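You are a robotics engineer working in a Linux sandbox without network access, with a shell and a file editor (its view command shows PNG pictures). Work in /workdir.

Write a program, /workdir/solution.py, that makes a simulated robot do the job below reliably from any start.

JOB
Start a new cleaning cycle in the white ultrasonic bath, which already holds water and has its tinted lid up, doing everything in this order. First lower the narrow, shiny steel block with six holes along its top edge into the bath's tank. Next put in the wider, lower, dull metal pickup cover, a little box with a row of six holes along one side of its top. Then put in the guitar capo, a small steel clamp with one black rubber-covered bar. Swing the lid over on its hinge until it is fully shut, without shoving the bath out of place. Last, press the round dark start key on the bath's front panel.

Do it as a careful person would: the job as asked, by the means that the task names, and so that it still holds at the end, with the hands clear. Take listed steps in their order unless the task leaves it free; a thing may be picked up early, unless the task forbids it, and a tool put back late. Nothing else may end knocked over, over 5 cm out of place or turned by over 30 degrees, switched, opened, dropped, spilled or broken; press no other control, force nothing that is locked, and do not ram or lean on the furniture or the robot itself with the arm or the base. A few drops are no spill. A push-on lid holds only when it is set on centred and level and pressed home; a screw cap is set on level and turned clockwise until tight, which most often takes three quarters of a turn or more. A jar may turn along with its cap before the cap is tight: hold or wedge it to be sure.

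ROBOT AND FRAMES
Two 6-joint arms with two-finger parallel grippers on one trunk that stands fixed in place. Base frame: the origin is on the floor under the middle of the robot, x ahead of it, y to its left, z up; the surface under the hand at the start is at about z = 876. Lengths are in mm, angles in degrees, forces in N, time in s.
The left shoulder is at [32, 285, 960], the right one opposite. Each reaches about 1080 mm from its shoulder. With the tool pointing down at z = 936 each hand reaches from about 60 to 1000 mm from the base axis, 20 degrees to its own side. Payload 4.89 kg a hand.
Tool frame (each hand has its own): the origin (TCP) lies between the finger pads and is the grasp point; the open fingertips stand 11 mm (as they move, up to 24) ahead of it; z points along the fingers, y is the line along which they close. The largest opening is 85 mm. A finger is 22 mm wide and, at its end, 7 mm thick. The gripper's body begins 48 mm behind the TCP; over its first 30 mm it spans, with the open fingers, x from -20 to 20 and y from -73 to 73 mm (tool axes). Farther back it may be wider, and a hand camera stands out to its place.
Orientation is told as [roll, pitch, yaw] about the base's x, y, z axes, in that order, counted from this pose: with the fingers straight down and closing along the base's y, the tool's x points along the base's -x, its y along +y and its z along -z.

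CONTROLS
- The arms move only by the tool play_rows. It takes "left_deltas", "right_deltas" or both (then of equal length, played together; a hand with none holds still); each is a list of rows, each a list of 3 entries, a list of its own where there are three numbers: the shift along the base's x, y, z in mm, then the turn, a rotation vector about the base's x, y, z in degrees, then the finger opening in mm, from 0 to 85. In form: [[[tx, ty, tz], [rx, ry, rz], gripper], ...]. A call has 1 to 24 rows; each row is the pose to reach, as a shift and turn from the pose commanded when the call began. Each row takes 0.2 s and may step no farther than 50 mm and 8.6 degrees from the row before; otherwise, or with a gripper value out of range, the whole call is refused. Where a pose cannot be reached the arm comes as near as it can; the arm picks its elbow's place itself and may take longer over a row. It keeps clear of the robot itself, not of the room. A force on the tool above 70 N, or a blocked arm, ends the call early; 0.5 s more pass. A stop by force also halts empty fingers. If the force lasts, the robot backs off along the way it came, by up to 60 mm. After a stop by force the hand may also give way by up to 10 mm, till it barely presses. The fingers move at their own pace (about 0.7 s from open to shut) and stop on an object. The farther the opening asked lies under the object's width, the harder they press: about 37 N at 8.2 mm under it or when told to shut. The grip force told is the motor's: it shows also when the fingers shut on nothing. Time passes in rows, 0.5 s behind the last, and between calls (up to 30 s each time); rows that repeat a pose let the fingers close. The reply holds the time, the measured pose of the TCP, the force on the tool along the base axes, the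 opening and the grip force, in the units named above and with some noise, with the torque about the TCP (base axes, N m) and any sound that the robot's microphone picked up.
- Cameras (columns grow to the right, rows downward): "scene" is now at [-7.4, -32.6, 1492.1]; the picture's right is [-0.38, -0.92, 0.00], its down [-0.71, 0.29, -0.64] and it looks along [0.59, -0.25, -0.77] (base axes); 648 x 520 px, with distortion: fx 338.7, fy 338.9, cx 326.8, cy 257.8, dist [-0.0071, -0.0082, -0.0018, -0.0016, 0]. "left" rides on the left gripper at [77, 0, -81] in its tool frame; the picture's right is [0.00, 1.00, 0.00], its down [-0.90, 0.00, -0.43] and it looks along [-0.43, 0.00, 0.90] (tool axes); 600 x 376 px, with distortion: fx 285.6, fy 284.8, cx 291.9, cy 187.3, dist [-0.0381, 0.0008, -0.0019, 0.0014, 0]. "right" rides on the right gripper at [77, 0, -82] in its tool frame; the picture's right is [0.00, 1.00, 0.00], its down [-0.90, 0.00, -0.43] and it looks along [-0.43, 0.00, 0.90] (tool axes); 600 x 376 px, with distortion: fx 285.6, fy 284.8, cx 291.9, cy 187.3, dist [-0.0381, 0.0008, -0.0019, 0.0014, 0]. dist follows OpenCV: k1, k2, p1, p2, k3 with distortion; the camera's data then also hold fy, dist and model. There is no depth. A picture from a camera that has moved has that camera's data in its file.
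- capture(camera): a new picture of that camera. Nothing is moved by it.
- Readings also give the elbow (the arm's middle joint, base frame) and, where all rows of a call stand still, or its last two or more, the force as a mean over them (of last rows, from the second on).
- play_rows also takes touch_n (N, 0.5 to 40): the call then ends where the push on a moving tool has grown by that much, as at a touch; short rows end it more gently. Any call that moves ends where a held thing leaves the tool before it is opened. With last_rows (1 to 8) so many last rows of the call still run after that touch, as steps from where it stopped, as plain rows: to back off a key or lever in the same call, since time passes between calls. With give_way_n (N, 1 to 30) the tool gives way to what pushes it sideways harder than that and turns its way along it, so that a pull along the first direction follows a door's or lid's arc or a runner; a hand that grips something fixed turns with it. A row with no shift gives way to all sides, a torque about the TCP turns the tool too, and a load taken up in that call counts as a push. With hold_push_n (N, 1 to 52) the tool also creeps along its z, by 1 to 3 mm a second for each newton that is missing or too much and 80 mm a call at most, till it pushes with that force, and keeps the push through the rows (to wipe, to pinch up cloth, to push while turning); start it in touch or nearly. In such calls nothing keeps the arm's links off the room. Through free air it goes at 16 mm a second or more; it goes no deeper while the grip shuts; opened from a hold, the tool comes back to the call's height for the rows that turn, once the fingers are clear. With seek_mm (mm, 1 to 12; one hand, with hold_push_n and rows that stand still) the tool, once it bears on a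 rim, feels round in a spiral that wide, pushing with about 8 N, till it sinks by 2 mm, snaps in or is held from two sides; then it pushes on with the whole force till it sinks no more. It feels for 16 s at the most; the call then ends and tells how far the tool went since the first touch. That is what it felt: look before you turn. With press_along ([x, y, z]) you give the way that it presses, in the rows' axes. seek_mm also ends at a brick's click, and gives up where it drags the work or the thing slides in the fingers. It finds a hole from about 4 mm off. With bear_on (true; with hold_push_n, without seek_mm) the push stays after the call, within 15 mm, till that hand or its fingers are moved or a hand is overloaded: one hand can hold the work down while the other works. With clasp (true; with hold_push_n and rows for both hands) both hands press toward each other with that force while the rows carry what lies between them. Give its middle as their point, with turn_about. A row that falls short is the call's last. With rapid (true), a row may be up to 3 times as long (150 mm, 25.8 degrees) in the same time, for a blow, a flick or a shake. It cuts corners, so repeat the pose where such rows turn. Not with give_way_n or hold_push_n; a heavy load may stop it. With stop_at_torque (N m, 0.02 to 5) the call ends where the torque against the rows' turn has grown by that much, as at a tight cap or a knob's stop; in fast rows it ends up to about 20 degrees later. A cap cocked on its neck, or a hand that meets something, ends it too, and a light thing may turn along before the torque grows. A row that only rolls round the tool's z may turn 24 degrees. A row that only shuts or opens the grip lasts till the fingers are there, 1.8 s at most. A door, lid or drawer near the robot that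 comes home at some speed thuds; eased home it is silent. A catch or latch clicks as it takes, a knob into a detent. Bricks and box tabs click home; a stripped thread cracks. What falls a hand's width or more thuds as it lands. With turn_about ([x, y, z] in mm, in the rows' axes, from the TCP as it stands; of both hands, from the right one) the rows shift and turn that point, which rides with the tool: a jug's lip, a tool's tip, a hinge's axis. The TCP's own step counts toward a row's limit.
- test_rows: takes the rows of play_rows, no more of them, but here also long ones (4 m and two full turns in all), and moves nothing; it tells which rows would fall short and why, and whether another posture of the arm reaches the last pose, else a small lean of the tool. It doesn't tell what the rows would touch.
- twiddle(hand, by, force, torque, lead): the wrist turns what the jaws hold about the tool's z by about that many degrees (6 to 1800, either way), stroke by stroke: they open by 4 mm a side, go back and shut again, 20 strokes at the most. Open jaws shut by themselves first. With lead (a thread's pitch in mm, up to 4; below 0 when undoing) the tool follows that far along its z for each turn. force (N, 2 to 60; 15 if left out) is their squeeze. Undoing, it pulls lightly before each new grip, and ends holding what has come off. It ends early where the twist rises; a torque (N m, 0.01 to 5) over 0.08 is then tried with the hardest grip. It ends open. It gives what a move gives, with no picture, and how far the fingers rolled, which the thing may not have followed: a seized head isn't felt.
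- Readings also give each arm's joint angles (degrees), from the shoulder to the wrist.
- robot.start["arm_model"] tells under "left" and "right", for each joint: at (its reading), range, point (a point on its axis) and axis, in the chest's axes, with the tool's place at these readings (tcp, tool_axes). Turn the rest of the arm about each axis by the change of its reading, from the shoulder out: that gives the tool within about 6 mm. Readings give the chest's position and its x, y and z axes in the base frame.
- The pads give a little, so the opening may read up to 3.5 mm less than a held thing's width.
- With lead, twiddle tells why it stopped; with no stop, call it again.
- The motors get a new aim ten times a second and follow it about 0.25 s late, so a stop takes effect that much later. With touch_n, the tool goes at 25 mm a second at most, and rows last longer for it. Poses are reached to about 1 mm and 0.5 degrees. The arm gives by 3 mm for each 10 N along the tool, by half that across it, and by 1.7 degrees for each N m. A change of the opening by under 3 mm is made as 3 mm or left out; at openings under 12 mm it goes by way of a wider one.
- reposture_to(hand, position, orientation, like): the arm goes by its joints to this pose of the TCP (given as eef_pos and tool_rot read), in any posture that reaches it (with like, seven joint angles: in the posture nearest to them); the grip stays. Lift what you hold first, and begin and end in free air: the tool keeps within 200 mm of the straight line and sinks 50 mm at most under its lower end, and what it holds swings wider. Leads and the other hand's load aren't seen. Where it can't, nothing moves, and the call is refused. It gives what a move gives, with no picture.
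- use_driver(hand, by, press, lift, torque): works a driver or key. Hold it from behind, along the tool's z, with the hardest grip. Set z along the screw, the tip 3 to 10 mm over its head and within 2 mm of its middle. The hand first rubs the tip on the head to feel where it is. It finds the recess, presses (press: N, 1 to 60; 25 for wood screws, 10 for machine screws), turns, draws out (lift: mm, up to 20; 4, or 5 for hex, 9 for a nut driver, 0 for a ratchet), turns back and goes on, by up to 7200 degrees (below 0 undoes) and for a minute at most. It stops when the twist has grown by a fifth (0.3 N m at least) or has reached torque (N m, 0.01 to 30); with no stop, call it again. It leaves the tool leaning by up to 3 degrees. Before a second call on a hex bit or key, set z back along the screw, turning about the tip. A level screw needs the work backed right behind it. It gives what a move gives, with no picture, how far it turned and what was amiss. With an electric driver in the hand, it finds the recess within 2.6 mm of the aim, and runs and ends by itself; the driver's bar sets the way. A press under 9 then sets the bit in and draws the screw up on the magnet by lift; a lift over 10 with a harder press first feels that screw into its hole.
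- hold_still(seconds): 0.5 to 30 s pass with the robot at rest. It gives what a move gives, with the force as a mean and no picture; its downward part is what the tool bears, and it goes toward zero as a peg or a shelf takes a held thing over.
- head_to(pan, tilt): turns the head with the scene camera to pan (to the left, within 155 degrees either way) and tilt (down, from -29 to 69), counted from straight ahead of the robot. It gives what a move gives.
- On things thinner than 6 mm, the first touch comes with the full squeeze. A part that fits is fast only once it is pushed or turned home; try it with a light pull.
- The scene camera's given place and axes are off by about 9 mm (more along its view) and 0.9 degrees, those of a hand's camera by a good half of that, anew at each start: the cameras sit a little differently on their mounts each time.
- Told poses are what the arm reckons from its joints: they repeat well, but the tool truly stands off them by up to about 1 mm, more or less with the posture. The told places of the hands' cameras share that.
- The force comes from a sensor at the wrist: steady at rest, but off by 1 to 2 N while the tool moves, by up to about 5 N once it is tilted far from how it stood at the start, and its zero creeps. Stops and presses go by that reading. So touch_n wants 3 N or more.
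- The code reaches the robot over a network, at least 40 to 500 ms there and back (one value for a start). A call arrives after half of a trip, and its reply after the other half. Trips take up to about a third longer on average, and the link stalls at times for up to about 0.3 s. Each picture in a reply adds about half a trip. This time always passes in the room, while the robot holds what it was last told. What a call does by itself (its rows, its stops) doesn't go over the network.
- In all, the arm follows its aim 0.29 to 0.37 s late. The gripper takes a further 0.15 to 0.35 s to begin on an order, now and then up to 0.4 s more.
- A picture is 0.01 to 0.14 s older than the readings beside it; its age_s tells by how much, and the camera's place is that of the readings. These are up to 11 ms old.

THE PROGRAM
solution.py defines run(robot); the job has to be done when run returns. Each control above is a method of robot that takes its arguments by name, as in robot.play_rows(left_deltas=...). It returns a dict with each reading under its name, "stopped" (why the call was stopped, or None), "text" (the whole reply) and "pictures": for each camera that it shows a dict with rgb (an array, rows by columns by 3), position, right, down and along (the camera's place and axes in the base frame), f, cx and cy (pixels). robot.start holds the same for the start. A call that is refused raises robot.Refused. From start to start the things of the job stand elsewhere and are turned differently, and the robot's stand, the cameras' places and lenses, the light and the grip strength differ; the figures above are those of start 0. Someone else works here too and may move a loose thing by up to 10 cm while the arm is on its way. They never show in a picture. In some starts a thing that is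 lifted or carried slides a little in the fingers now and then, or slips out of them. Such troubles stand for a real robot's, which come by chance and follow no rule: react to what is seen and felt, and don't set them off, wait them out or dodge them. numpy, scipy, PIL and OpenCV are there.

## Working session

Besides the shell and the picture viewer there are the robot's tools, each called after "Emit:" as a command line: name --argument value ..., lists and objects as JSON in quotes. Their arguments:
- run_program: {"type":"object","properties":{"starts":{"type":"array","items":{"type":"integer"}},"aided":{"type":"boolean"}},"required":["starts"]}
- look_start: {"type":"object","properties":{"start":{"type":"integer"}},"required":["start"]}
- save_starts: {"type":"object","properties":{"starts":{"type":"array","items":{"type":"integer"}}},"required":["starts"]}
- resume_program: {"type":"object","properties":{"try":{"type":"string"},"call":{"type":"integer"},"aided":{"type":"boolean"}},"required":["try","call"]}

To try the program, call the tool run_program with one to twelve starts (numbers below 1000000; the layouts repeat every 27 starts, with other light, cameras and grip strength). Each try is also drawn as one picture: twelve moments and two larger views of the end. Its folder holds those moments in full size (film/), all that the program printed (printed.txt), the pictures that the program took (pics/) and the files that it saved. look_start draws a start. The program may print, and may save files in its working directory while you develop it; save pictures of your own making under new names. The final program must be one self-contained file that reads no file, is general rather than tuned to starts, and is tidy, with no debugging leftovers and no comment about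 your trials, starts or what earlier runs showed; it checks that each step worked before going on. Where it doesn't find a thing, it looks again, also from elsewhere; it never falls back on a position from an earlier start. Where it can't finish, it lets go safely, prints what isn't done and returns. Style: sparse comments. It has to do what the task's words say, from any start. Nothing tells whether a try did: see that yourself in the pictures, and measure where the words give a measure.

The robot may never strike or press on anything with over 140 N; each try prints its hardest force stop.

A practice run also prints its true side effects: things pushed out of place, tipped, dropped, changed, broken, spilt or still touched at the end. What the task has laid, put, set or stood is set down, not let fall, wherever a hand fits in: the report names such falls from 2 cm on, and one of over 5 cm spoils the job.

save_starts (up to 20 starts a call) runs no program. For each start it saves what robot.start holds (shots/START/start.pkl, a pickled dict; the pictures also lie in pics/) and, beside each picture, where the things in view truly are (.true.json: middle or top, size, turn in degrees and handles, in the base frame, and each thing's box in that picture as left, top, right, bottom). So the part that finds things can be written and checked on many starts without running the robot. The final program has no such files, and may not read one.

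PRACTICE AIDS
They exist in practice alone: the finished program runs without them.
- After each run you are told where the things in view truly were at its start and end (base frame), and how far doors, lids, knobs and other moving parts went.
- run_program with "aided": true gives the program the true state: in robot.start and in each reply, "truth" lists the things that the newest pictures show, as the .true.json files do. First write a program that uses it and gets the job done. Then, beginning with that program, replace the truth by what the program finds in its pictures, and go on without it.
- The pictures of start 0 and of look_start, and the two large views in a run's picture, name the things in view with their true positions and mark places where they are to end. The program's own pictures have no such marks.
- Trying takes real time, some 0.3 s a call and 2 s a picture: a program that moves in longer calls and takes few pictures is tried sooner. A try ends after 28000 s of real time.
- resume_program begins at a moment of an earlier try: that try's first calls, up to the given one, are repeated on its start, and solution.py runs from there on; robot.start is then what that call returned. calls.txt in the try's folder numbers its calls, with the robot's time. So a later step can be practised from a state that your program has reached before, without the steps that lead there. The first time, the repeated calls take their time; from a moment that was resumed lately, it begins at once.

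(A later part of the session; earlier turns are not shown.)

Emit:
run_program --starts '[2,3,7,11,19,22]' --aided true

```text
start 2: the program ran to its end; ended at 224 s after 142 calls; force stops 0; side effects: none; picture: runs/006_start2/film.png
truly, at the start (base frame, mm): tremolo block middle [361.0, -90.0, 894.0], turned -90.0 degrees; ultrasonic bath middle [966.0, 65.0, 929.0], turned -102.0 degrees; pickup cover middle [373.0, 253.0, 885.0], turned 94.0 degrees; capo middle [567.0, -721.0, 885.0], turned 173.0 degrees; bath lid middle [1016.0, 54.0, 1052.0], turned to 74.0 degrees (shut 0.0, open 100.0); start key middle [889.0, 31.0, 902.0], slid to -0.0 (shut 0.0, open 2.0); guitar neck middle [580.0, -207.0, 891.0], turned 90.0 degrees
truly, at the end (base frame, mm): ultrasonic bath middle [966.0, 65.0, 929.0], turned -102.0 degrees; bath lid middle [964.0, 65.0, 986.0], turned to -0.0 degrees (shut 0.0, open 100.0); start key middle [889.0, 31.0, 902.0], slid to -0.0 (shut 0.0, open 2.0); hide glue cup middle [830.0, -80.0, 913.0], turned -90.0 degrees; third tuning key middle [633.0, 70.0, 886.0], turned to 0.0 degrees (shut 0.0, open 360.0); second tuning key middle [633.0, 34.0, 886.0], turned to 0.0 degrees (shut 0.0, open 360.0); water jug middle [852.0, 270.0, 941.0], turned -30.0 degrees; first tuning key middle [633.0, -2.0, 886.0], turned to 0.0 degrees (shut 0.0, open 360.0); control plate middle [660.0, -50.0, 877.0], turned -86.0 degrees; fretting test block middle [680.0, 250.0, 888.0], turned -90.0 degrees; stirring stick middle [795.0, -181.0, 880.0], turned -98.0 degrees; jack soldering jig middle [700.0, -170.0, 891.0], turned -80.0 degrees; fourth tuning key middle [527.0, 70.0, 886.0], turned to -0.0 degrees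 (shut 0.0, open 360.0); fifth tuning key middle [527.0, 34.0, 886.0], turned to -0.0 degrees (shut 0.0, open 360.0); sixth tuning key middle [527.0, -2.0, 886.0], turned to -0.0 degrees (shut 0.0, open 360.0); oiling tin middle [540.0, 200.0, 882.0], turned -90.0 degrees
truly, parts that move: bath lid turns from 0 (shut) to 100 (open) degrees: 74 at the start, -0 to 74 on the way, -0 at the end; start key slides from 0 (shut) to 2 (open) mm: -0 at the start, -0 to 1.5 on the way, -0 at the end; capo jaw turns from 10 (shut) to -8 (open) degrees: -0 at the start, -0 to -0 on the way, 0 at the end; sixth tuning key turns from 0 (shut) to 360 (open) degrees: -0 at the start, -0 to -0 on the way, -0 at the end; heat dial turns from -120 (shut) to 120 (open) degrees: -120 at the start, -120 to -120 on the way, -120 at the end; soldering station switch turns from -14 (shut) to 14 (open) degrees: -14 at the start, -14 to -14 on the way, -14 at the end; fourth tuning key turns from 0 (shut) to 360 (open) degrees: -0 at the start, -0 to -0 on the way, -0 at the end; fifth tuning key turns from 0 (shut) to 360 (open) degrees: -0 at the start, -0 to -0 on the way, -0 at the end
9
 190.5 l [ 860.7  146.7 1156.   -12.    49.     0. ] err [-0.5 -0.8  0.2  0.  -0.3  0.1] [-1.3  1.2  1.6] 0.0 24.0 
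   TRUE bath lid [1015.0, 54.0, 1051.0] None None None 73.7
 192.8 l [1034.4  109.8 1127.6  -12.    49.     0. ] err [-0.9 -2.9  1.4  0.   0.1 -0.4] [-1.   1.6  1.9] 0.0 24.0 
   TRUE bath lid [1015.0, 54.0, 1051.0] None None None 73.7
 198.3 l [ 924.2  133.2 1041.4  -12.    49.     0. ] err [-1.3 -6.3  2.2 -0.4  0.2 -0.1] [-0.9  1.4  1.5] 0.0 24.0  heard: thud
   TRUE bath lid [964.0, 65.0, 986.0] None None None -0.0
 203.8 l [ 920.5  131.5 1018.4  -12.1   49.1   -0. ] err [ 0.3  3.2 -2.   0.2 -0.3 -0.1] [-0.8  1.6  1.6] 0.0 23.7 
 206.4 l [ 919.   134.3 1003.5  -12.    49.     0. ] err [ 0.6  0.4  9.1  0.  -0.2  0. ] [-1.3  1.6  1.3] 0.0 22.9 stopped in row 10 (left hand): the force on the tool changed by as much as was asked; the commanded pose now lies on the row's line, as far along as the tool got
   TRUE bath lid [964.0, 65.0, 986.0] None None None -0.0
112.95734926383659
 208.4 l [ 858.4   87.9 1066.   -12.    30.     0. ] err [1.6 3.2 0.  0.2 0.1 0. ] [-0.1  1.2  0.8] 0.0 24.0 
   TRUE bath lid [964.0, 65.0, 986.0] None None None -0.0
 210.1 l [ 793.5   71.  1006.   -12.    45.     0. ] err [ 1.3  3.3 -0.1  0.1  0.   0. ] [-0.9  1.1  1.8] 0.0 23.9 
   TRUE start key [889.0, 31.0, 902.0] None None None -0.0
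 213.6 l [858.5  36.7 910.8 -12.   45.    0. ] err [ 1.3  3.5 -0.2  0.1 -0.2  0. ] [-1.   2.   1.5] 0.0 24.4 
 215.4 l [863.4  35.7 910.8 -12.   45.    0. ] err [ 1.3  3.4  0.   0.1 -0.1  0. ] [-2.6  1.7  1.6] 0.0 21.2  heard: click
-70 [-2.2  1.6  1.6]
   TRUE start key [889.0, 30.0, 902.0] None None None 0.7
   TRUE ultrasonic bath [966.0, 65.0, 929.0] -102.0 0 [876.0, 981.0] None
 217.8 l [864.8  35.4 910.8 -12.   45.    0. ] err [ 0.7  3.6  0.   0.1 -0.2  0. ] [-4.1  2.5  1.2] 0.0 21.0 
-68.5 [-4.   2.7  1.3]
   TRUE start key [890.0, 30.0, 902.0] None None None 1.5
   TRUE ultrasonic bath [966.0, 65.0, 929.0] -102.0 0 [876.0, 981.0] None
 220.3 l [866.3  35.1 910.8 -12.   45.    0. ] err [-0.6  3.9  0.1  0.1 -0.3  0. ] [-7.   3.2  1.2] 0.0 21.2 
-67 [-6.9  3.1  1.5]
   TRUE start key [890.0, 30.0, 902.0] None None None 1.5
   TRUE ultrasonic bath [966.0, 65.0, 929.0] -102.0 0 [876.0, 981.0] None
   TRUE start key [890.0, 30.0, 902.0] None None None 1.5
 223.3 l [ 793.5   71.  1006.   -12.    45.     0. ] err [ 1.2  2.9 -0.9  0.1 -0.1  0. ] [-0.7  1.   1. ] 0.0 24.5 
   TRUE start key [889.0, 31.0, 902.0] None None None -0.0

start 3: the program crashed; ended at 198 s after 132 calls; force stops 1, the hardest at 70 N; side effects: none; picture: runs/006_start3/film.png
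truly, at the start (base frame, mm): tremolo block middle [331.0, -140.0, 894.0], turned 40.0 degrees; ultrasonic bath middle [910.0, 90.0, 929.0], turned -90.0 degrees; pickup cover middle [308.0, -28.0, 885.0], turned 48.0 degrees; capo middle [624.0, -843.0, 885.0], turned -90.0 degrees; bath lid middle [962.0, 90.0, 1052.0], turned to 75.0 degrees (shut 0.0, open 100.0); start key middle [842.0, 40.0, 902.0], slid to -0.0 (shut 0.0, open 2.0); guitar neck middle [580.0, -207.0, 891.0], turned 90.0 degrees
truly, at the end (base frame, mm): tremolo block middle [911.0, 139.0, 943.0], turned 0.0 degrees; ultrasonic bath middle [910.0, 90.0, 929.0], turned -90.0 degrees; capo middle [624.0, -843.0, 885.0], turned -90.0 degrees; bath lid middle [962.0, 90.0, 1052.0], turned to 74.7 degrees (shut 0.0, open 100.0); start key middle [842.0, 40.0, 902.0], slid to -0.0 (shut 0.0, open 2.0); vape pen middle [661.0, -820.0, 931.0], turned -86.0 degrees; capo jaw middle [625.0, -837.0, 885.0], turned to -0.0 degrees (shut 10.0, open -8.0); truss rod wrench middle [613.0, -796.0, 885.0], turned 177.0 degrees; earbud middle [600.0, -905.0, 886.0], turned -90.0 degrees; tape dispenser middle [775.0, -866.0, 932.0], turned -87.0 degrees; guitar pick middle [604.0, -927.0, 880.0], turned -90.0 degrees; screwdriver middle [762.0, -766.0, 893.0], turned 9.0 degrees; bench brush middle [722.0, -970.0, 929.0], turned -84.0 degrees; yellow tape roll middle [802.0, -841.0, 947.0], turned to -2.4 degrees (shut 0.0, open 360.0); green tape roll middle [803.0, -864.0, 947.0], turned to -2.4 degrees (shut 0.0, open 360.0); red tape roll middle [804.0, -888.0, 947.0], turned to -2.4 degrees (shut 0.0, open 360.0)
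truly, parts that move: bath lid turns from 0 (shut) to 100 (open) degrees: 75 at the start, 74.7 to 75 on the way, 74.7 at the end; start key slides from 0 (shut) to 2 (open) mm: -0 at the start, -0 to -0 on the way, -0 at the end; sixth tuning key turns from 0 (shut) to 360 (open) degrees: -0 at the start, -0 to -0 on the way, -0 at the end; heat dial turns from -120 (shut) to 120 (open) degrees: -120 at the start, -120 to -120 on the way, -120 at the end; soldering station switch turns from -14 (shut) to 14 (open) degrees: -14 at the start, -14 to -14 on the way, -14 at the end; fourth tuning key turns from 0 (shut) to 360 (open) degrees: -0 at the start, -0 to -0 on the way, -0 at the end; fifth tuning key turns from 0 (shut) to 360 (open) degrees: -0 at the start, -0 to -0 on the way, -0 at the end; third tuning key turns from 0 (shut) to 360 (open) degrees: 0 at the start, 0 to 0 on the way, 0 at the end
38.3 1023.5   82.     0.     0. ] err [ 0.2  0.4 -0.9  0.  -0.4  0.7] [-0.2 -0.5  0.5] 58.3 0.0 
   TRUE capo [624.0, -843.0, 885.0] -90.0 0 [880.0, 890.0] None
grasp capo [ 628.5 -838.3  903.5   82.     0.     0. ] [ -7.3   0.  -23.5] 45.69604667887958
 182.8 r [ 628.5 -838.3 1060.     0.     0.     0. ] err [-0.2  0.2 -1.2 -0.1 -0.1  0.7] [ 0.  -0.3  0.6] 85.2 0.0 
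   TRUE capo [624.0, -843.0, 885.0] -90.0 0 [880.0, 890.0] None
grasp capo [ 628.5 -838.3  903.5   82.     0.     0. ] [ -7.3   0.  -23.5] 45.69604667887958
 186.5 r [ 628.5 -838.3 1003.5   82.     0.     0. ] err [ 0.5  0.1 -1.1  0.  -0.3  1. ] [ 0.1 -0.5  1.1] 58.3 0.0 
   TRUE capo [624.0, -843.0, 885.0] -90.0 0 [880.0, 890.0] None
grasp capo [ 628.5 -838.3  903.5   82.     0.     0. ] [ -7.3   0.  -23.5] 45.69604667887958
 188.2 r [ 628.5 -838.3  948.5   82.     0.     0. ] err [ 0.1  0.3  3.9  0.  -0.4  0.3] [-2.8  2.2  9.8] 58.3 0.1 
   TRUE capo [624.0, -843.0, 885.0] -90.0 0 [880.0, 890.0] None
grasp capo [ 628.5 -838.3  903.5   82.     0.     0. ] [ -7.3   0.  -23.5] 45.69604667887958
 189.8 r [ 628.5 -838.3  903.5   82.     0.     0. ] err [-0.   0.2 48.4  0.1 -0.3 -0.1] [-0.2  0.1  1.9] 58.3 0.1 stopped in row 2 (right hand): the force on the tool changed by as much as was asked; the commanded pose now lies on the row's line, as far along as the tool got
   TRUE capo [624.0, -843.0, 885.0] -90.0 0 [880.0, 890.0] None
 192.4 r [ 628.5 -838.1  951.9   82.1   -0.3   -0.1] err [ 0.2 -0.1 -0.7  0.   0.2  0.7] [ 0.3 -0.3  0.2] 0.0 35.9 
 193.7 r [ 628.5 -838.3  953.5   82.     0.     0. ] err [ 0.3  0.3 -0.9  0.1 -0.   1.1] [0.1 0.1 0.7] 0.0 35.7 
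   TRUE capo [624.0, -843.0, 885.0] -90.0 0 [880.0, 890.0] None
 196.5 r [ 628.5 -838.3  953.5   82.     0.     0. ] err [ 0.2  0.3 -0.5  0.1 -0.   1.1] [-0.1 -0.2  0.8] 58.0 0.2 
 197.8 r [ 628.5 -838.3 1023.5   82.     0.     0. ] err [ 0.2  0.3 -0.8  0.1 -0.   1.1] [ 0.5 -0.5 -0.6] 58.0 0.1 
   TRUE capo [624.0, -843.0, 885.0] -90.0 0 [880.0, 890.0] None
Traceback (most recent call last):
  File "solution.py", line 297, in run
    job(robot, L, R)
    ~~~^^^^^^^^^^^^^
  File "solution.py", line 259, in job
    off = pick(R, "capo", 0)
  File "solution.py", line 207, in pick
    raise RuntimeError("no pick")
RuntimeError: no pick

start 7: the program ran to its end; ended at 211 s after 142 calls; force stops 0; side effects: none; picture: runs/006_start7/film.png
truly, at the start (base frame, mm): tremolo block middle [361.0, 82.0, 894.0], turned 86.0 degrees; ultrasonic bath middle [954.0, 353.0, 929.0], turned -84.0 degrees; pickup cover middle [278.0, 336.0, 885.0], turned -125.0 degrees; capo middle [419.0, -472.0, 885.0], turned -172.0 degrees; bath lid middle [1006.0, 358.0, 1052.0], turned to 74.8 degrees (shut 0.0, open 100.0); start key middle [892.0, 296.0, 902.0], slid to -0.0 (shut 0.0, open 2.0); fifth tuning key middle [527.0, 334.0, 886.0], turned to -0.0 degrees (shut 0.0, open 360.0); sixth tuning key middle [527.0, 298.0, 886.0], turned to -0.0 degrees (shut 0.0, open 360.0); fourth tuning key middle [527.0, 370.0, 886.0], turned to -0.0 degrees (shut 0.0, open 360.0); second tuning key middle [633.0, 334.0, 886.0], turned to 0.0 degrees (shut 0.0, open 360.0); first tuning key middle [633.0, 298.0, 886.0], turned to 0.0 degrees (shut 0.0, open 360.0); third tuning key middle [633.0, 370.0, 886.0], turned to 0.0 degrees (shut 0.0, open 360.0); oiling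 tin middle [540.0, 500.0, 882.0], turned -90.0 degrees
truly, at the end (base frame, mm): ultrasonic bath middle [954.0, 352.0, 929.0], turned -84.0 degrees; bath lid middle [952.0, 352.0, 986.0], turned to -0.0 degrees (shut 0.0, open 100.0); start key middle [892.0, 295.0, 902.0], slid to -0.0 (shut 0.0, open 2.0); hide glue cup middle [852.0, 206.0, 913.0], turned -104.0 degrees; control plate middle [660.0, 250.0, 877.0], turned -86.0 degrees; first tuning key middle [633.0, 298.0, 886.0], turned to 0.0 degrees (shut 0.0, open 360.0); second tuning key middle [633.0, 334.0, 886.0], turned to 0.0 degrees (shut 0.0, open 360.0); third tuning key middle [633.0, 370.0, 886.0], turned to 0.0 degrees (shut 0.0, open 360.0); stirring stick middle [795.0, 119.0, 880.0], turned -98.0 degrees; jack soldering jig middle [700.0, 130.0, 891.0], turned -80.0 degrees; glue pot middle [920.0, 90.0, 918.0], turned -90.0 degrees; glue pot switch middle [847.0, 62.0, 897.0], turned to -14.0 degrees (shut -14.0, open 14.0); water jug middle [852.0, 570.0, 941.0], turned -30.0 degrees; sixth tuning key middle [527.0, 298.0, 886.0], turned to -0.0 degrees (shut 0.0, open 360.0); fret middle [680.0, 550.0, 900.0], slid to 0.0 (shut 0.0, open 2.0); fifth tuning key middle [527.0, 334.0, 886.0], turned to -0.0 degrees (shut 0.0, open 360.0)
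truly, parts that move: bath lid turns from 0 (shut) to 100 (open) degrees: 74.8 at the start, -0 to 74.8 on the way, -0 at the end; start key slides from 0 (shut) to 2 (open) mm: -0 at the start, -0 to 1.5 on the way, -0 at the end; fifth tuning key turns from 0 (shut) to 360 (open) degrees: -0 at the start, -0 to -0 on the way, -0 at the end; sixth tuning key turns from 0 (shut) to 360 (open) degrees: -0 at the start, -0 to -0 on the way, -0 at the end; fourth tuning key turns from 0 (shut) to 360 (open) degrees: -0 at the start, -0 to -0 on the way, -0 at the end; second tuning key turns from 0 (shut) to 360 (open) degrees: 0 at the start, 0 to 0 on the way, 0 at the end; first tuning key turns from 0 (shut) to 360 (open) degrees: 0 at the start, 0 to 0 on the way, 0 at the end; third tuning key turns from 0 (shut) to 360 (open) degrees: 0 at the start, 0 to 0 on the way, 0 at the end
181.8 l [ 828.6  397.1 1156.     6.    45.     0. ] err [-1.2 -0.4  0.1  0.   0.1  0. ] [ 0.1  1.2 -0.1] 0.0 34.2 
   TRUE bath lid [1004.0, 357.0, 1051.0] None None None 73.2
 184.2 l [1006.9  415.9 1128.3    6.    45.     0. ] err [-0.7 -0.1  0.7  0.   0.2  0.1] [0.5 1.2 0.7] 0.0 34.7 
   TRUE bath lid [1004.0, 357.0, 1051.0] None None None 73.2
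 189.5 l [ 894.8  404.1 1042.     6.    45.     0. ] err [-0.5  0.1  0.1  0.   0.2  0.1] [0.9 1.2 0.3] 0.0 33.8  heard: thud
 190.6 l [ 891.3  403.7 1028.8    6.    45.     0. ] err [-0.8  0.1  0.2  0.   0.2  0.1] [0.7 0.7 0.1] 0.0 33.9 
   TRUE bath lid [952.0, 351.0, 986.0] None None None -0.0
 194.6 l [ 889.6  403.5 1004.2    6.    45.     0. ] err [-0.1  0.5  9.2  0.   0.2  0.1] [1.  1.4 1.2] 0.0 32.9 stopped in row 16 (left hand): the force on the tool changed by as much as was asked; the commanded pose now lies on the row's line, as far along as the tool got
   TRUE bath lid [952.0, 351.0, 986.0] None None None -0.0
113.08731357279783
 196.3 l [ 844.6  340.5 1066.     6.    30.    -0. ] err [-0.3 -0.4 -0.4  0.  -0.1  0.1] [ 0.4  0.9 -0.1] 0.0 34.3 
   TRUE bath lid [952.0, 351.0, 986.0] None None None -0.0
 197.8 l [ 788.1  304.4 1006.     6.    45.     0. ] err [ 0.1 -0.7 -0.1  0.   0.1  0.1] [0.9 1.5 0.4] 0.0 33.9 
   TRUE start key [892.0, 295.0, 902.0] None None None -0.0
 201.1 l [860.5 291.9 910.8   6.   45.    0. ] err [ 0.4  0.   0.3  0.  -0.1 -0.2] [-0.5  1.7  1.1] 0.0 34.3 
 203.1 l [865.4 292.4 910.8   6.   45.    0. ] err [-0.  -0.7  0.   0.   0.  -0.2] [-0.7  1.7  1.2] 0.0 34.1 
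-70 [-0.3  2.   0.9]
   TRUE start key [892.0, 295.0, 902.0] None None None -0.0
   TRUE ultrasonic bath [954.0, 352.0, 929.0] -84.0 0 [876.0, 981.0] None
 205.3 l [866.9 292.6 910.8   6.   45.    0. ] err [-0.2 -0.9  0.4  0.  -0.1 -0.1] [-1.4  1.8  0.6] 0.0 33.3  heard: click
-68.5 [-1.5  1.8  0.1]
   TRUE start key [892.0, 295.0, 902.0] None None None 0.6
   TRUE ultrasonic bath [954.0, 352.0, 929.0] -84.0 0 [876.0, 981.0] None
 207.6 l [868.4 292.7 910.8   6.   45.    0. ] err [-0.7 -0.6  0.5 -0.1 -0.1 -0.1] [-3.7  0.2  0.4] 0.0 32.7 
-67 [-3.8  0.4  0.4]
   TRUE start key [893.0, 295.0, 902.0] None None None 1.5
   TRUE ultrasonic bath [954.0, 352.0, 929.0] -84.0 0 [876.0, 981.0] None
   TRUE start key [893.0, 295.0, 902.0] None None None 1.5
 210.5 l [ 788.1  304.4 1006.     6.    45.     0. ] err [-0.1 -0.3 -0.1  0.   0.   0. ] [ 0.1  1.2 -0.1] 0.0 34.3 
   TRUE start key [892.0, 295.0, 902.0] None None None -0.0

start 11: the program ran to its end; ended at 240 s after 142 calls; force stops 0; side effects: none; picture: runs/006_start11/film.png
truly, at the start (base frame, mm): tremolo block middle [427.0, -255.0, 894.0], turned -78.0 degrees; ultrasonic bath middle [960.0, 40.0, 929.0], turned -90.0 degrees; pickup cover middle [345.0, 144.0, 885.0], turned -6.0 degrees; capo middle [517.0, -772.0, 885.0], turned 103.0 degrees; bath lid middle [1012.0, 40.0, 1052.0], turned to 75.0 degrees (shut 0.0, open 100.0); start key middle [892.0, -10.0, 902.0], slid to -0.0 (shut 0.0, open 2.0); oiling tin middle [590.0, 150.0, 882.0], turned -90.0 degrees; press lever middle [784.0, 318.0, 1142.0], turned to -0.0 degrees (shut 0.0, open 110.0); fourth tuning key middle [577.0, 20.0, 886.0], turned to -0.0 degrees (shut 0.0, open 360.0); guitar neck middle [630.0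, -257.0, 891.0], turned 90.0 degrees; press ram middle [720.0, 350.0, 1012.0], slid to 0.0 (shut 0.0, open 24.0); fifth tuning key middle [577.0, -16.0, 886.0], turned to -0.0 degrees (shut 0.0, open 360.0); sixth tuning key middle [577.0, -52.0, 886.0], turned to -0.0 degrees (shut 0.0, open 360.0); fret middle [730.0, 200.0, 900.0], slid to 0.0 (shut 0.0, open 2.0); third tuning key middle [683.0, 20.0, 886.0], turned to 0.0 degrees (shut 0.0, open 360.0); fretting test block middle [730.0, 200.0, 888.0], turned -90.0 degrees
truly, at the end (base frame, mm): ultrasonic bath middle [960.0, 40.0, 929.0], turned -90.0 degrees; bath lid middle [958.0, 40.0, 986.0], turned to -0.0 degrees (shut 0.0, open 100.0); start key middle [892.0, -10.0, 902.0], slid to -0.0 (shut 0.0, open 2.0); third tuning key middle [683.0, 20.0, 886.0], turned to 0.0 degrees (shut 0.0, open 360.0); second tuning key middle [683.0, -16.0, 886.0], turned to 0.0 degrees (shut 0.0, open 360.0); first tuning key middle [683.0, -52.0, 886.0], turned to 0.0 degrees (shut 0.0, open 360.0); control plate middle [710.0, -100.0, 877.0], turned -86.0 degrees; hide glue cup middle [880.0, -130.0, 913.0], turned -90.0 degrees; fret middle [730.0, 200.0, 900.0], slid to 0.0 (shut 0.0, open 2.0); fretting test block middle [730.0, 200.0, 888.0], turned -90.0 degrees; fourth tuning key middle [577.0, 20.0, 886.0], turned to -0.0 degrees (shut 0.0, open 360.0); fifth tuning key middle [577.0, -16.0, 886.0], turned to -0.0 degrees (shut 0.0, open 360.0); sixth tuning key middle [577.0, -52.0, 886.0], turned to -0.0 degrees (shut 0.0, open 360.0); water jug middle [902.0, 221.0, 941.0], turned -30.0 degrees; jack soldering jig middle [750.0, -220.0, 891.0], turned -80.0 degrees; oiling tin middle [590.0, 150.0,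 882.0], turned -90.0 degrees
truly, parts that move: bath lid turns from 0 (shut) to 100 (open) degrees: 75 at the start, -0 to 75 on the way, -0 at the end; start key slides from 0 (shut) to 2 (open) mm: -0 at the start, -0 to 1.5 on the way, -0 at the end; press lever turns from 0 (shut) to 110 (open) degrees: -0 at the start, -0 to -0 on the way, -0 at the end; fourth tuning key turns from 0 (shut) to 360 (open) degrees: -0 at the start, -0 to -0 on the way, -0 at the end; press ram slides from 0 (shut) to 24 (open) mm: 0 at the start, 0 to 0 on the way, 0 at the end; fifth tuning key turns from 0 (shut) to 360 (open) degrees: -0 at the start, -0 to -0 on the way, -0 at the end; sixth tuning key turns from 0 (shut) to 360 (open) degrees: -0 at the start, -0 to -0 on the way, -0 at the end; fret slides from 0 (shut) to 2 (open) mm: 0 at the start, 0 to 0 on the way, 0 at the end
 0.9] 85.1 0.2 
lid lean 47
 205.1 l [ 840.   98. 1156.    0.   47.    0.] err [-0.3 -1.3  1.5  0.1  0.   0. ] [-0.7  0.9  0. ] 0.0 31.9 
   TRUE bath lid [1012.0, 40.0, 1052.0] None None None 74.6
 208.0 l [1018.4   98.  1128.     0.    47.     0. ] err [-0.  -1.5  0.6  0.   0.1  0.1] [-0.3  0.6  0.3] 0.0 31.7 
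   TRUE bath lid [1012.0, 40.0, 1052.0] None None None 74.6
 213.8 l [ 905.7   98.  1041.7    0.    47.     0. ] err [-0.4 -1.6  0.8  0.1  0.2  0.1] [-0.1  0.7 -0.5] 0.0 32.4  heard: thud
 215.1 l [ 902.2   98.  1028.5    0.    47.     0. ] err [-0.4 -1.4  0.3  0.   0.2  0.1] [0.2 0.1 0.4] 0.0 32.0 
   TRUE bath lid [958.0, 40.0, 986.0] None None None -0.0
 220.0 l [ 900.5   98.  1003.9    0.    47.     0. ] err [ 0.8 -0.9  8.8  0.   0.1  0.1] [0.4 1.  0.2] 0.0 33.0 stopped in row 18 (left hand): the force on the tool changed by as much as was asked; the commanded pose now lies on the row's line, as far along as the tool got
   TRUE bath lid [958.0, 40.0, 986.0] None None None -0.0
112.70771596713428
 222.2 l [ 850.   40. 1066.    0.   30.   -0.] err [-0.5 -0.4 -0.1  0.2  0.  -0.2] [-0.3  0.9  0.1] 0.0 32.1 
   TRUE bath lid [958.0, 40.0, 986.0] None None None -0.0
 224.2 l [ 790.   10. 1006.    0.   45.    0.] err [-0.9  0.2 -0.5  0.1  0.1 -0.4] [0.3 0.4 0.1] 0.0 32.3 
   TRUE start key [892.0, -10.0, 902.0] None None None -0.0
 228.1 l [860.7 -10.  910.8   0.   45.    0. ] err [-0.4 -0.4  0.3  0.1 -0.1 -0.3] [-0.5  0.3 -0.5] 0.0 32.3 
 230.0 l [865.7 -10.  910.8   0.   45.    0. ] err [ 0.3 -0.4 -0.2  0.1 -0.1 -0.3] [-0.3  0.7 -0.1] 0.0 32.0 
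-70 [-0.5  1.  -0.1]
   TRUE start key [892.0, -10.0, 902.0] None None None -0.0
   TRUE ultrasonic bath [960.0, 40.0, 929.0] -90.0 0 [876.0, 981.0] None
 232.7 l [867.2 -10.  910.8   0.   45.    0. ] err [-0.3 -0.2 -0.1  0.  -0.1 -0.3] [-1.6 -0.2  0.3] 0.0 32.2  heard: click
-68.5 [-1.7  0.1  0.2]
   TRUE start key [893.0, -10.0, 902.0] None None None 0.6
   TRUE ultrasonic bath [960.0, 40.0, 929.0] -90.0 0 [876.0, 981.0] None
 235.3 l [868.7 -10.  910.8   0.   45.    0. ] err [-0.9 -0.4  0.1  0.1 -0.2 -0.3] [-2.6  1.9 -0.1] 0.0 33.0 
-67 [-2.4  2.  -0.1]
   TRUE start key [893.0, -10.0, 902.0] None None None 1.5
   TRUE ultrasonic bath [960.0, 40.0, 929.0] -90.0 0 [876.0, 981.0] None
   TRUE start key [893.0, -10.0, 902.0] None None None 1.5
 238.9 l [ 790.   10. 1006.    0.   45.    0.] err [-0.2 -0.2 -0.9  0.1 -0.1 -0.4] [0.9 1.  0.2] 0.0 31.9 
   TRUE start key [892.0, -10.0, 902.0] None None None -0.0

start 19: the program crashed; ended at 165 s after 132 calls; force stops 1, the hardest at 70 N; side effects: none; picture: runs/006_start19/film.png
truly, at the start (base frame, mm): tremolo block middle [335.0, 20.0, 894.0], turned 82.0 degrees; ultrasonic bath middle [910.0, -10.0, 929.0], turned -90.0 degrees; pickup cover middle [338.0, -111.0, 885.0], turned 168.0 degrees; capo middle [624.0, -943.0, 885.0], turned -90.0 degrees; bath lid middle [962.0, -10.0, 1052.0], turned to 75.0 degrees (shut 0.0, open 100.0); start key middle [842.0, -60.0, 902.0], slid to -0.0 (shut 0.0, open 2.0); press lever middle [734.0, 268.0, 1142.0], turned to -0.0 degrees (shut 0.0, open 110.0); sixth tuning key middle [527.0, -102.0, 886.0], turned to -0.0 degrees (shut 0.0, open 360.0); guitar neck middle [580.0, -307.0, 891.0], turned 90.0 degrees; oiling tin middle [540.0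, 100.0, 882.0], turned -90.0 degrees; fourth tuning key middle [527.0, -30.0, 886.0], turned to -0.0 degrees (shut 0.0, open 360.0); fifth tuning key middle [527.0, -66.0, 886.0], turned to -0.0 degrees (shut 0.0, open 360.0)
truly, at the end (base frame, mm): tremolo block middle [909.0, 38.0, 943.0], turned 0.0 degrees; ultrasonic bath middle [910.0, -10.0, 929.0], turned -90.0 degrees; capo middle [624.0, -943.0, 885.0], turned -90.0 degrees; bath lid middle [962.0, -10.0, 1052.0], turned to 74.8 degrees (shut 0.0, open 100.0); start key middle [842.0, -60.0, 902.0], slid to -0.0 (shut 0.0, open 2.0); vape pen middle [661.0, -920.0, 931.0], turned -86.0 degrees; capo jaw middle [625.0, -937.0, 885.0], turned to -0.0 degrees (shut 10.0, open -8.0); truss rod wrench middle [613.0, -896.0, 885.0], turned 177.0 degrees; earbud middle [600.0, -1005.0, 886.0], turned -90.0 degrees; tape dispenser middle [775.0, -965.0, 932.0], turned -86.0 degrees; guitar pick middle [604.0, -1027.0, 880.0], turned -90.0 degrees; screwdriver middle [762.0, -866.0, 893.0], turned 9.0 degrees; bench brush middle [722.0, -1070.0, 929.0], turned -84.0 degrees; yellow tape roll middle [802.0, -939.0, 947.0], turned to -1.6 degrees (shut 0.0, open 360.0); green tape roll middle [803.0, -963.0, 947.0], turned to -1.8 degrees (shut 0.0, open 360.0); nut file middle [647.0, -1075.0, 882.0], turned -80.0 degrees
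truly, parts that move: bath lid turns from 0 (shut) to 100 (open) degrees: 75 at the start, 74.8 to 75 on the way, 74.8 at the end; start key slides from 0 (shut) to 2 (open) mm: -0 at the start, -0 to -0 on the way, -0 at the end; press lever turns from 0 (shut) to 110 (open) degrees: -0 at the start, -0 to -0 on the way, -0 at the end; sixth tuning key turns from 0 (shut) to 360 (open) degrees: -0 at the start, -0 to -0 on the way, -0 at the end; fourth tuning key turns from 0 (shut) to 360 (open) degrees: -0 at the start, -0 to -0 on the way, -0 at the end; fifth tuning key turns from 0 (shut) to 360 (open) degrees: -0 at the start, -0 to -0 on the way, -0 at the end; first tuning key turns from 0 (shut) to 360 (open) degrees: 0 at the start, 0 to 0 on the way, 0 at the end; heat dial turns from -120 (shut) to 120 (open) degrees: -120 at the start, -120 to -120 on the way, -120 at the end
 [ 628.5 -938.3 1023.5   82.     0.     0. ] err [ 0.9  0.4 -0.3  0.1 -0.2  0.7] [ 0.3  0.2 -0.6] 57.6 0.1 
   TRUE capo [624.0, -943.0, 885.0] -90.0 0 [880.0, 890.0] None
grasp capo [ 628.5 -938.3  903.5   82.     0.     0. ] [ -7.3   0.  -23.5] 40.626976320239635
 153.2 r [ 628.5 -938.3 1060.     0.     0.     0. ] err [ 0.5  0.1 -0.2  0.4 -0.   0.6] [0.1 0.1 0. ] 85.2 0.0 
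   TRUE capo [624.0, -943.0, 885.0] -90.0 0 [880.0, 890.0] None
grasp capo [ 628.5 -938.3  903.5   82.     0.     0. ] [ -7.3   0.  -23.5] 40.626976320239635
 156.3 r [ 628.5 -938.3 1003.5   82.     0.     0. ] err [ 0.6  0.4 -0.2  0.4 -0.3  0.9] [0.2 0.1 0.2] 58.4 0.0 
   TRUE capo [624.0, -943.0, 885.0] -90.0 0 [880.0, 890.0] None
grasp capo [ 628.5 -938.3  903.5   82.     0.     0. ] [ -7.3   0.  -23.5] 40.626976320239635
 157.5 r [ 628.5 -938.3  948.5   82.     0.     0. ] err [ 0.1  0.5  3.1  0.3 -0.4  0.4] [-3.3  2.2  6.8] 58.0 0.1 
   TRUE capo [624.0, -943.0, 885.0] -90.0 0 [880.0, 890.0] None
grasp capo [ 628.5 -938.3  903.5   82.     0.     0. ] [ -7.3   0.  -23.5] 40.626976320239635
 158.6 r [ 628.5 -938.3  903.5   82.     0.     0. ] err [ 0.2  0.5 47.8  0.4 -0.4 -0.1] [-1.8  1.6  2.5] 58.0 0.0 stopped in row 2 (right hand): the force on the tool changed by as much as was asked; the commanded pose now lies on the row's line, as far along as the tool got
   TRUE capo [624.0, -943.0, 885.0] -90.0 0 [880.0, 890.0] None
 160.9 r [ 628.7 -937.8  951.3   82.4   -0.4   -0.1] err [ 0.4  0.2 -1.1  0.   0.2  0.8] [0.2 0.2 0.4] 0.0 21.7 
 161.8 r [ 628.5 -938.3  953.5   82.     0.     0. ] err [ 0.4 -0.4 -0.9 -0.1  0.5  1.1] [0.2 0.3 0.5] 0.0 21.4 
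   TRUE capo [624.0, -943.0, 885.0] -90.0 0 [880.0, 890.0] None
 163.9 r [ 628.5 -938.3  953.5   82.     0.     0. ] err [ 0.4 -0.5 -1.  -0.1  0.5  1.1] [0.3 0.2 0.4] 58.0 0.0 
 165.0 r [ 628.5 -938.3 1023.5   82.     0.     0. ] err [ 0.4  0.1 -1.1 -0.1  0.3  0.9] [0.1 0.1 0.1] 58.0 0.1 
   TRUE capo [624.0, -943.0, 885.0] -90.0 0 [880.0, 890.0] None
Traceback (most recent call last):
  File "solution.py", line 297, in run
    job(robot, L, R)
    ~~~^^^^^^^^^^^^^
  File "solution.py", line 259, in job
    off = pick(R, "capo", 0)
  File "solution.py", line 207, in pick
    raise RuntimeError("no pick")
RuntimeError: no pick

start 22: the program crashed; ended at 85 s after 79 calls; force stops 0; side effects: none; picture: runs/006_start22/film.png
truly, at the start (base frame, mm): tremolo block middle [235.0, 366.0, 894.0], turned 111.0 degrees; ultrasonic bath middle [910.0, 390.0, 929.0], turned -90.0 degrees; pickup cover middle [293.0, 178.0, 885.0], turned -179.0 degrees; capo middle [401.0, -499.0, 885.0], turned -34.0 degrees; bath lid middle [962.0, 390.0, 1052.0], turned to 75.0 degrees (shut 0.0, open 100.0); start key middle [842.0, 340.0, 902.0], slid to -0.0 (shut 0.0, open 2.0); guitar neck middle [580.0, 93.0, 891.0], turned 90.0 degrees
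truly, at the end (base frame, mm): tremolo block middle [235.0, 366.0, 894.0], turned 111.0 degrees; ultrasonic bath middle [910.0, 390.0, 929.0], turned -90.0 degrees; pickup cover middle [293.0, 178.0, 885.0], turned -179.0 degrees; capo middle [401.0, -499.0, 885.0], turned -34.0 degrees; bath lid middle [962.0, 390.0, 1052.0], turned to 75.0 degrees (shut 0.0, open 100.0); start key middle [842.0, 340.0, 902.0], slid to -0.0 (shut 0.0, open 2.0); capo jaw middle [397.0, -495.0, 885.0], turned to -0.0 degrees (shut 10.0, open -8.0); fourth tuning key middle [527.0, 370.0, 886.0], turned to -0.0 degrees (shut 0.0, open 360.0); fifth tuning key middle [527.0, 334.0, 886.0], turned to -0.0 degrees (shut 0.0, open 360.0); sixth tuning key middle [527.0, 298.0, 886.0], turned to -0.0 degrees (shut 0.0, open 360.0); truss rod wrench middle [613.0, -496.0, 885.0], turned 177.0 degrees; oiling tin middle [540.0, 500.0, 882.0], turned -90.0 degrees; vape pen middle [661.0, -520.0, 931.0], turned -85.0 degrees; earbud middle [600.0, -605.0, 886.0], turned -90.0 degrees; felt rubbing block middle [520.0, -310.0, 891.0], turned -10.0 degrees; guitar pick middle [604.0, -627.0, 880.0], turned -90.0 degrees
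truly, parts that move: bath lid turns from 0 (shut) to 100 (open) degrees: 75 at the start, 75 to 75 on the way, 75 at the end; start key slides from 0 (shut) to 2 (open) mm: -0 at the start, -0 to -0 on the way, -0 at the end; capo jaw turns from 10 (shut) to -8 (open) degrees: -0 at the start, -0 to -0 on the way, -0 at the end; sixth tuning key turns from 0 (shut) to 360 (open) degrees: -0 at the start, -0 to -0 on the way, -0 at the end; fifth tuning key turns from 0 (shut) to 360 (open) degrees: -0 at the start, -0 to -0 on the way, -0 at the end; fourth tuning key turns from 0 (shut) to 360 (open) degrees: -0 at the start, -0 to -0 on the way, -0 at the end; first tuning key turns from 0 (shut) to 360 (open) degrees: 0 at the start, 0 to 0 on the way, 0 at the end; second tuning key turns from 0 (shut) to 360 (open) degrees: 0 at the start, 0 to 0 on the way, 0 at the end
 369.9 1047.1  -69.    23.     0. ] err [  0.6  -0.7   9.2  61.6 -20.5   0.1] [0.  0.2 0.3] 31.9 0.0 
   TRUE tremolo block [235.0, 366.0, 894.0] 111.0 0 [876.0, 912.0] None
grasp tremolo block [233.5 369.9 927.1 -69.   23.    0. ] [  4.1  -0.  -51.1] 16.142925472004436
  74.3 l [ 233.5  369.9 1060.     0.     0.     0. ] err [ 0.1  0.2  0.2  0.  -0.   0.1] [-0.2 -0.2  0.2] 85.3 0.1 
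   TRUE tremolo block [235.0, 366.0, 894.0] 111.0 0 [876.0, 912.0] None
grasp tremolo block [233.5 369.9 927.1 -69.   23.    0. ] [  4.1  -0.  -51.1] 16.142925472004436
  76.2 l [ 233.5  369.9 1027.1  -69.    23.     0. ] err [ -0.4   0.6  30.3  62.8 -20.7   0.1] [ 0.   0.2 -0.1] 31.9 0.1 
   TRUE tremolo block [235.0, 366.0, 894.0] 111.0 0 [876.0, 912.0] None
grasp tremolo block [233.5 369.9 927.1 -69.   23.    0. ] [  4.1  -0.  -51.1] 16.142925472004436
  77.3 l [233.5 369.9 972.1 -69.   23.    0. ] err [ -0.4   0.6  85.3  62.8 -20.7   0.1] [0.  0.1 0.1] 31.9 0.1 
   TRUE tremolo block [235.0, 366.0, 894.0] 111.0 0 [876.0, 912.0] None
grasp tremolo block [233.5 369.9 927.1 -69.   23.    0. ] [  4.1  -0.  -51.1] 16.142925472004436
  78.5 l [233.4 370.  951.2 -57.4  19.2   0. ] err [ -0.1   0.4 105.   51.2 -16.9   0.1] [-0.2 -0.1 -0.1] 31.9 0.1 
   TRUE tremolo block [235.0, 366.0, 894.0] 111.0 0 [876.0, 912.0] None
  80.4 l [ 233.3  370.4 1056.2   -6.2    2.3    0.1] err [0. 0. 0. 0. 0. 0.] [-0.4  0.2  0. ] 0.0 33.9 
  81.3 l [233.5 369.9 977.1 -69.   23.    0. ] err [ -0.2   0.5  79.1  62.8 -20.7   0.1] [-0.2  0.5  0.1] 0.0 33.8 
   TRUE tremolo block [235.0, 366.0, 894.0] 111.0 0 [876.0, 912.0] None
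  83.4 l [ 233.3  370.4 1056.2   -6.2    2.3    0.1] err [0. 0. 0. 0. 0. 0.] [-0.3  0.2  0. ] 31.9 0.1 
  84.4 l [ 233.5  369.9 1047.1  -69.    23.     0. ] err [ -0.2   0.5   9.1  62.8 -20.7   0.1] [-0.3  0.1  0. ] 31.9 0.0 
   TRUE tremolo block [235.0, 366.0, 894.0] 111.0 0 [876.0, 912.0] None
Traceback (most recent call last):
  File "solution.py", line 297, in run
    job(robot, L, R)
    ~~~^^^^^^^^^^^^^
  File "solution.py", line 255, in job
    put(L, "tremolo block")
    ~~~^^^^^^^^^^^^^^^^^^^^
  File "solution.py", line 214, in put
    off = pick(h, name, lean)
  File "solution.py", line 207, in pick
    raise RuntimeError("no pick")
RuntimeError: no pick
```

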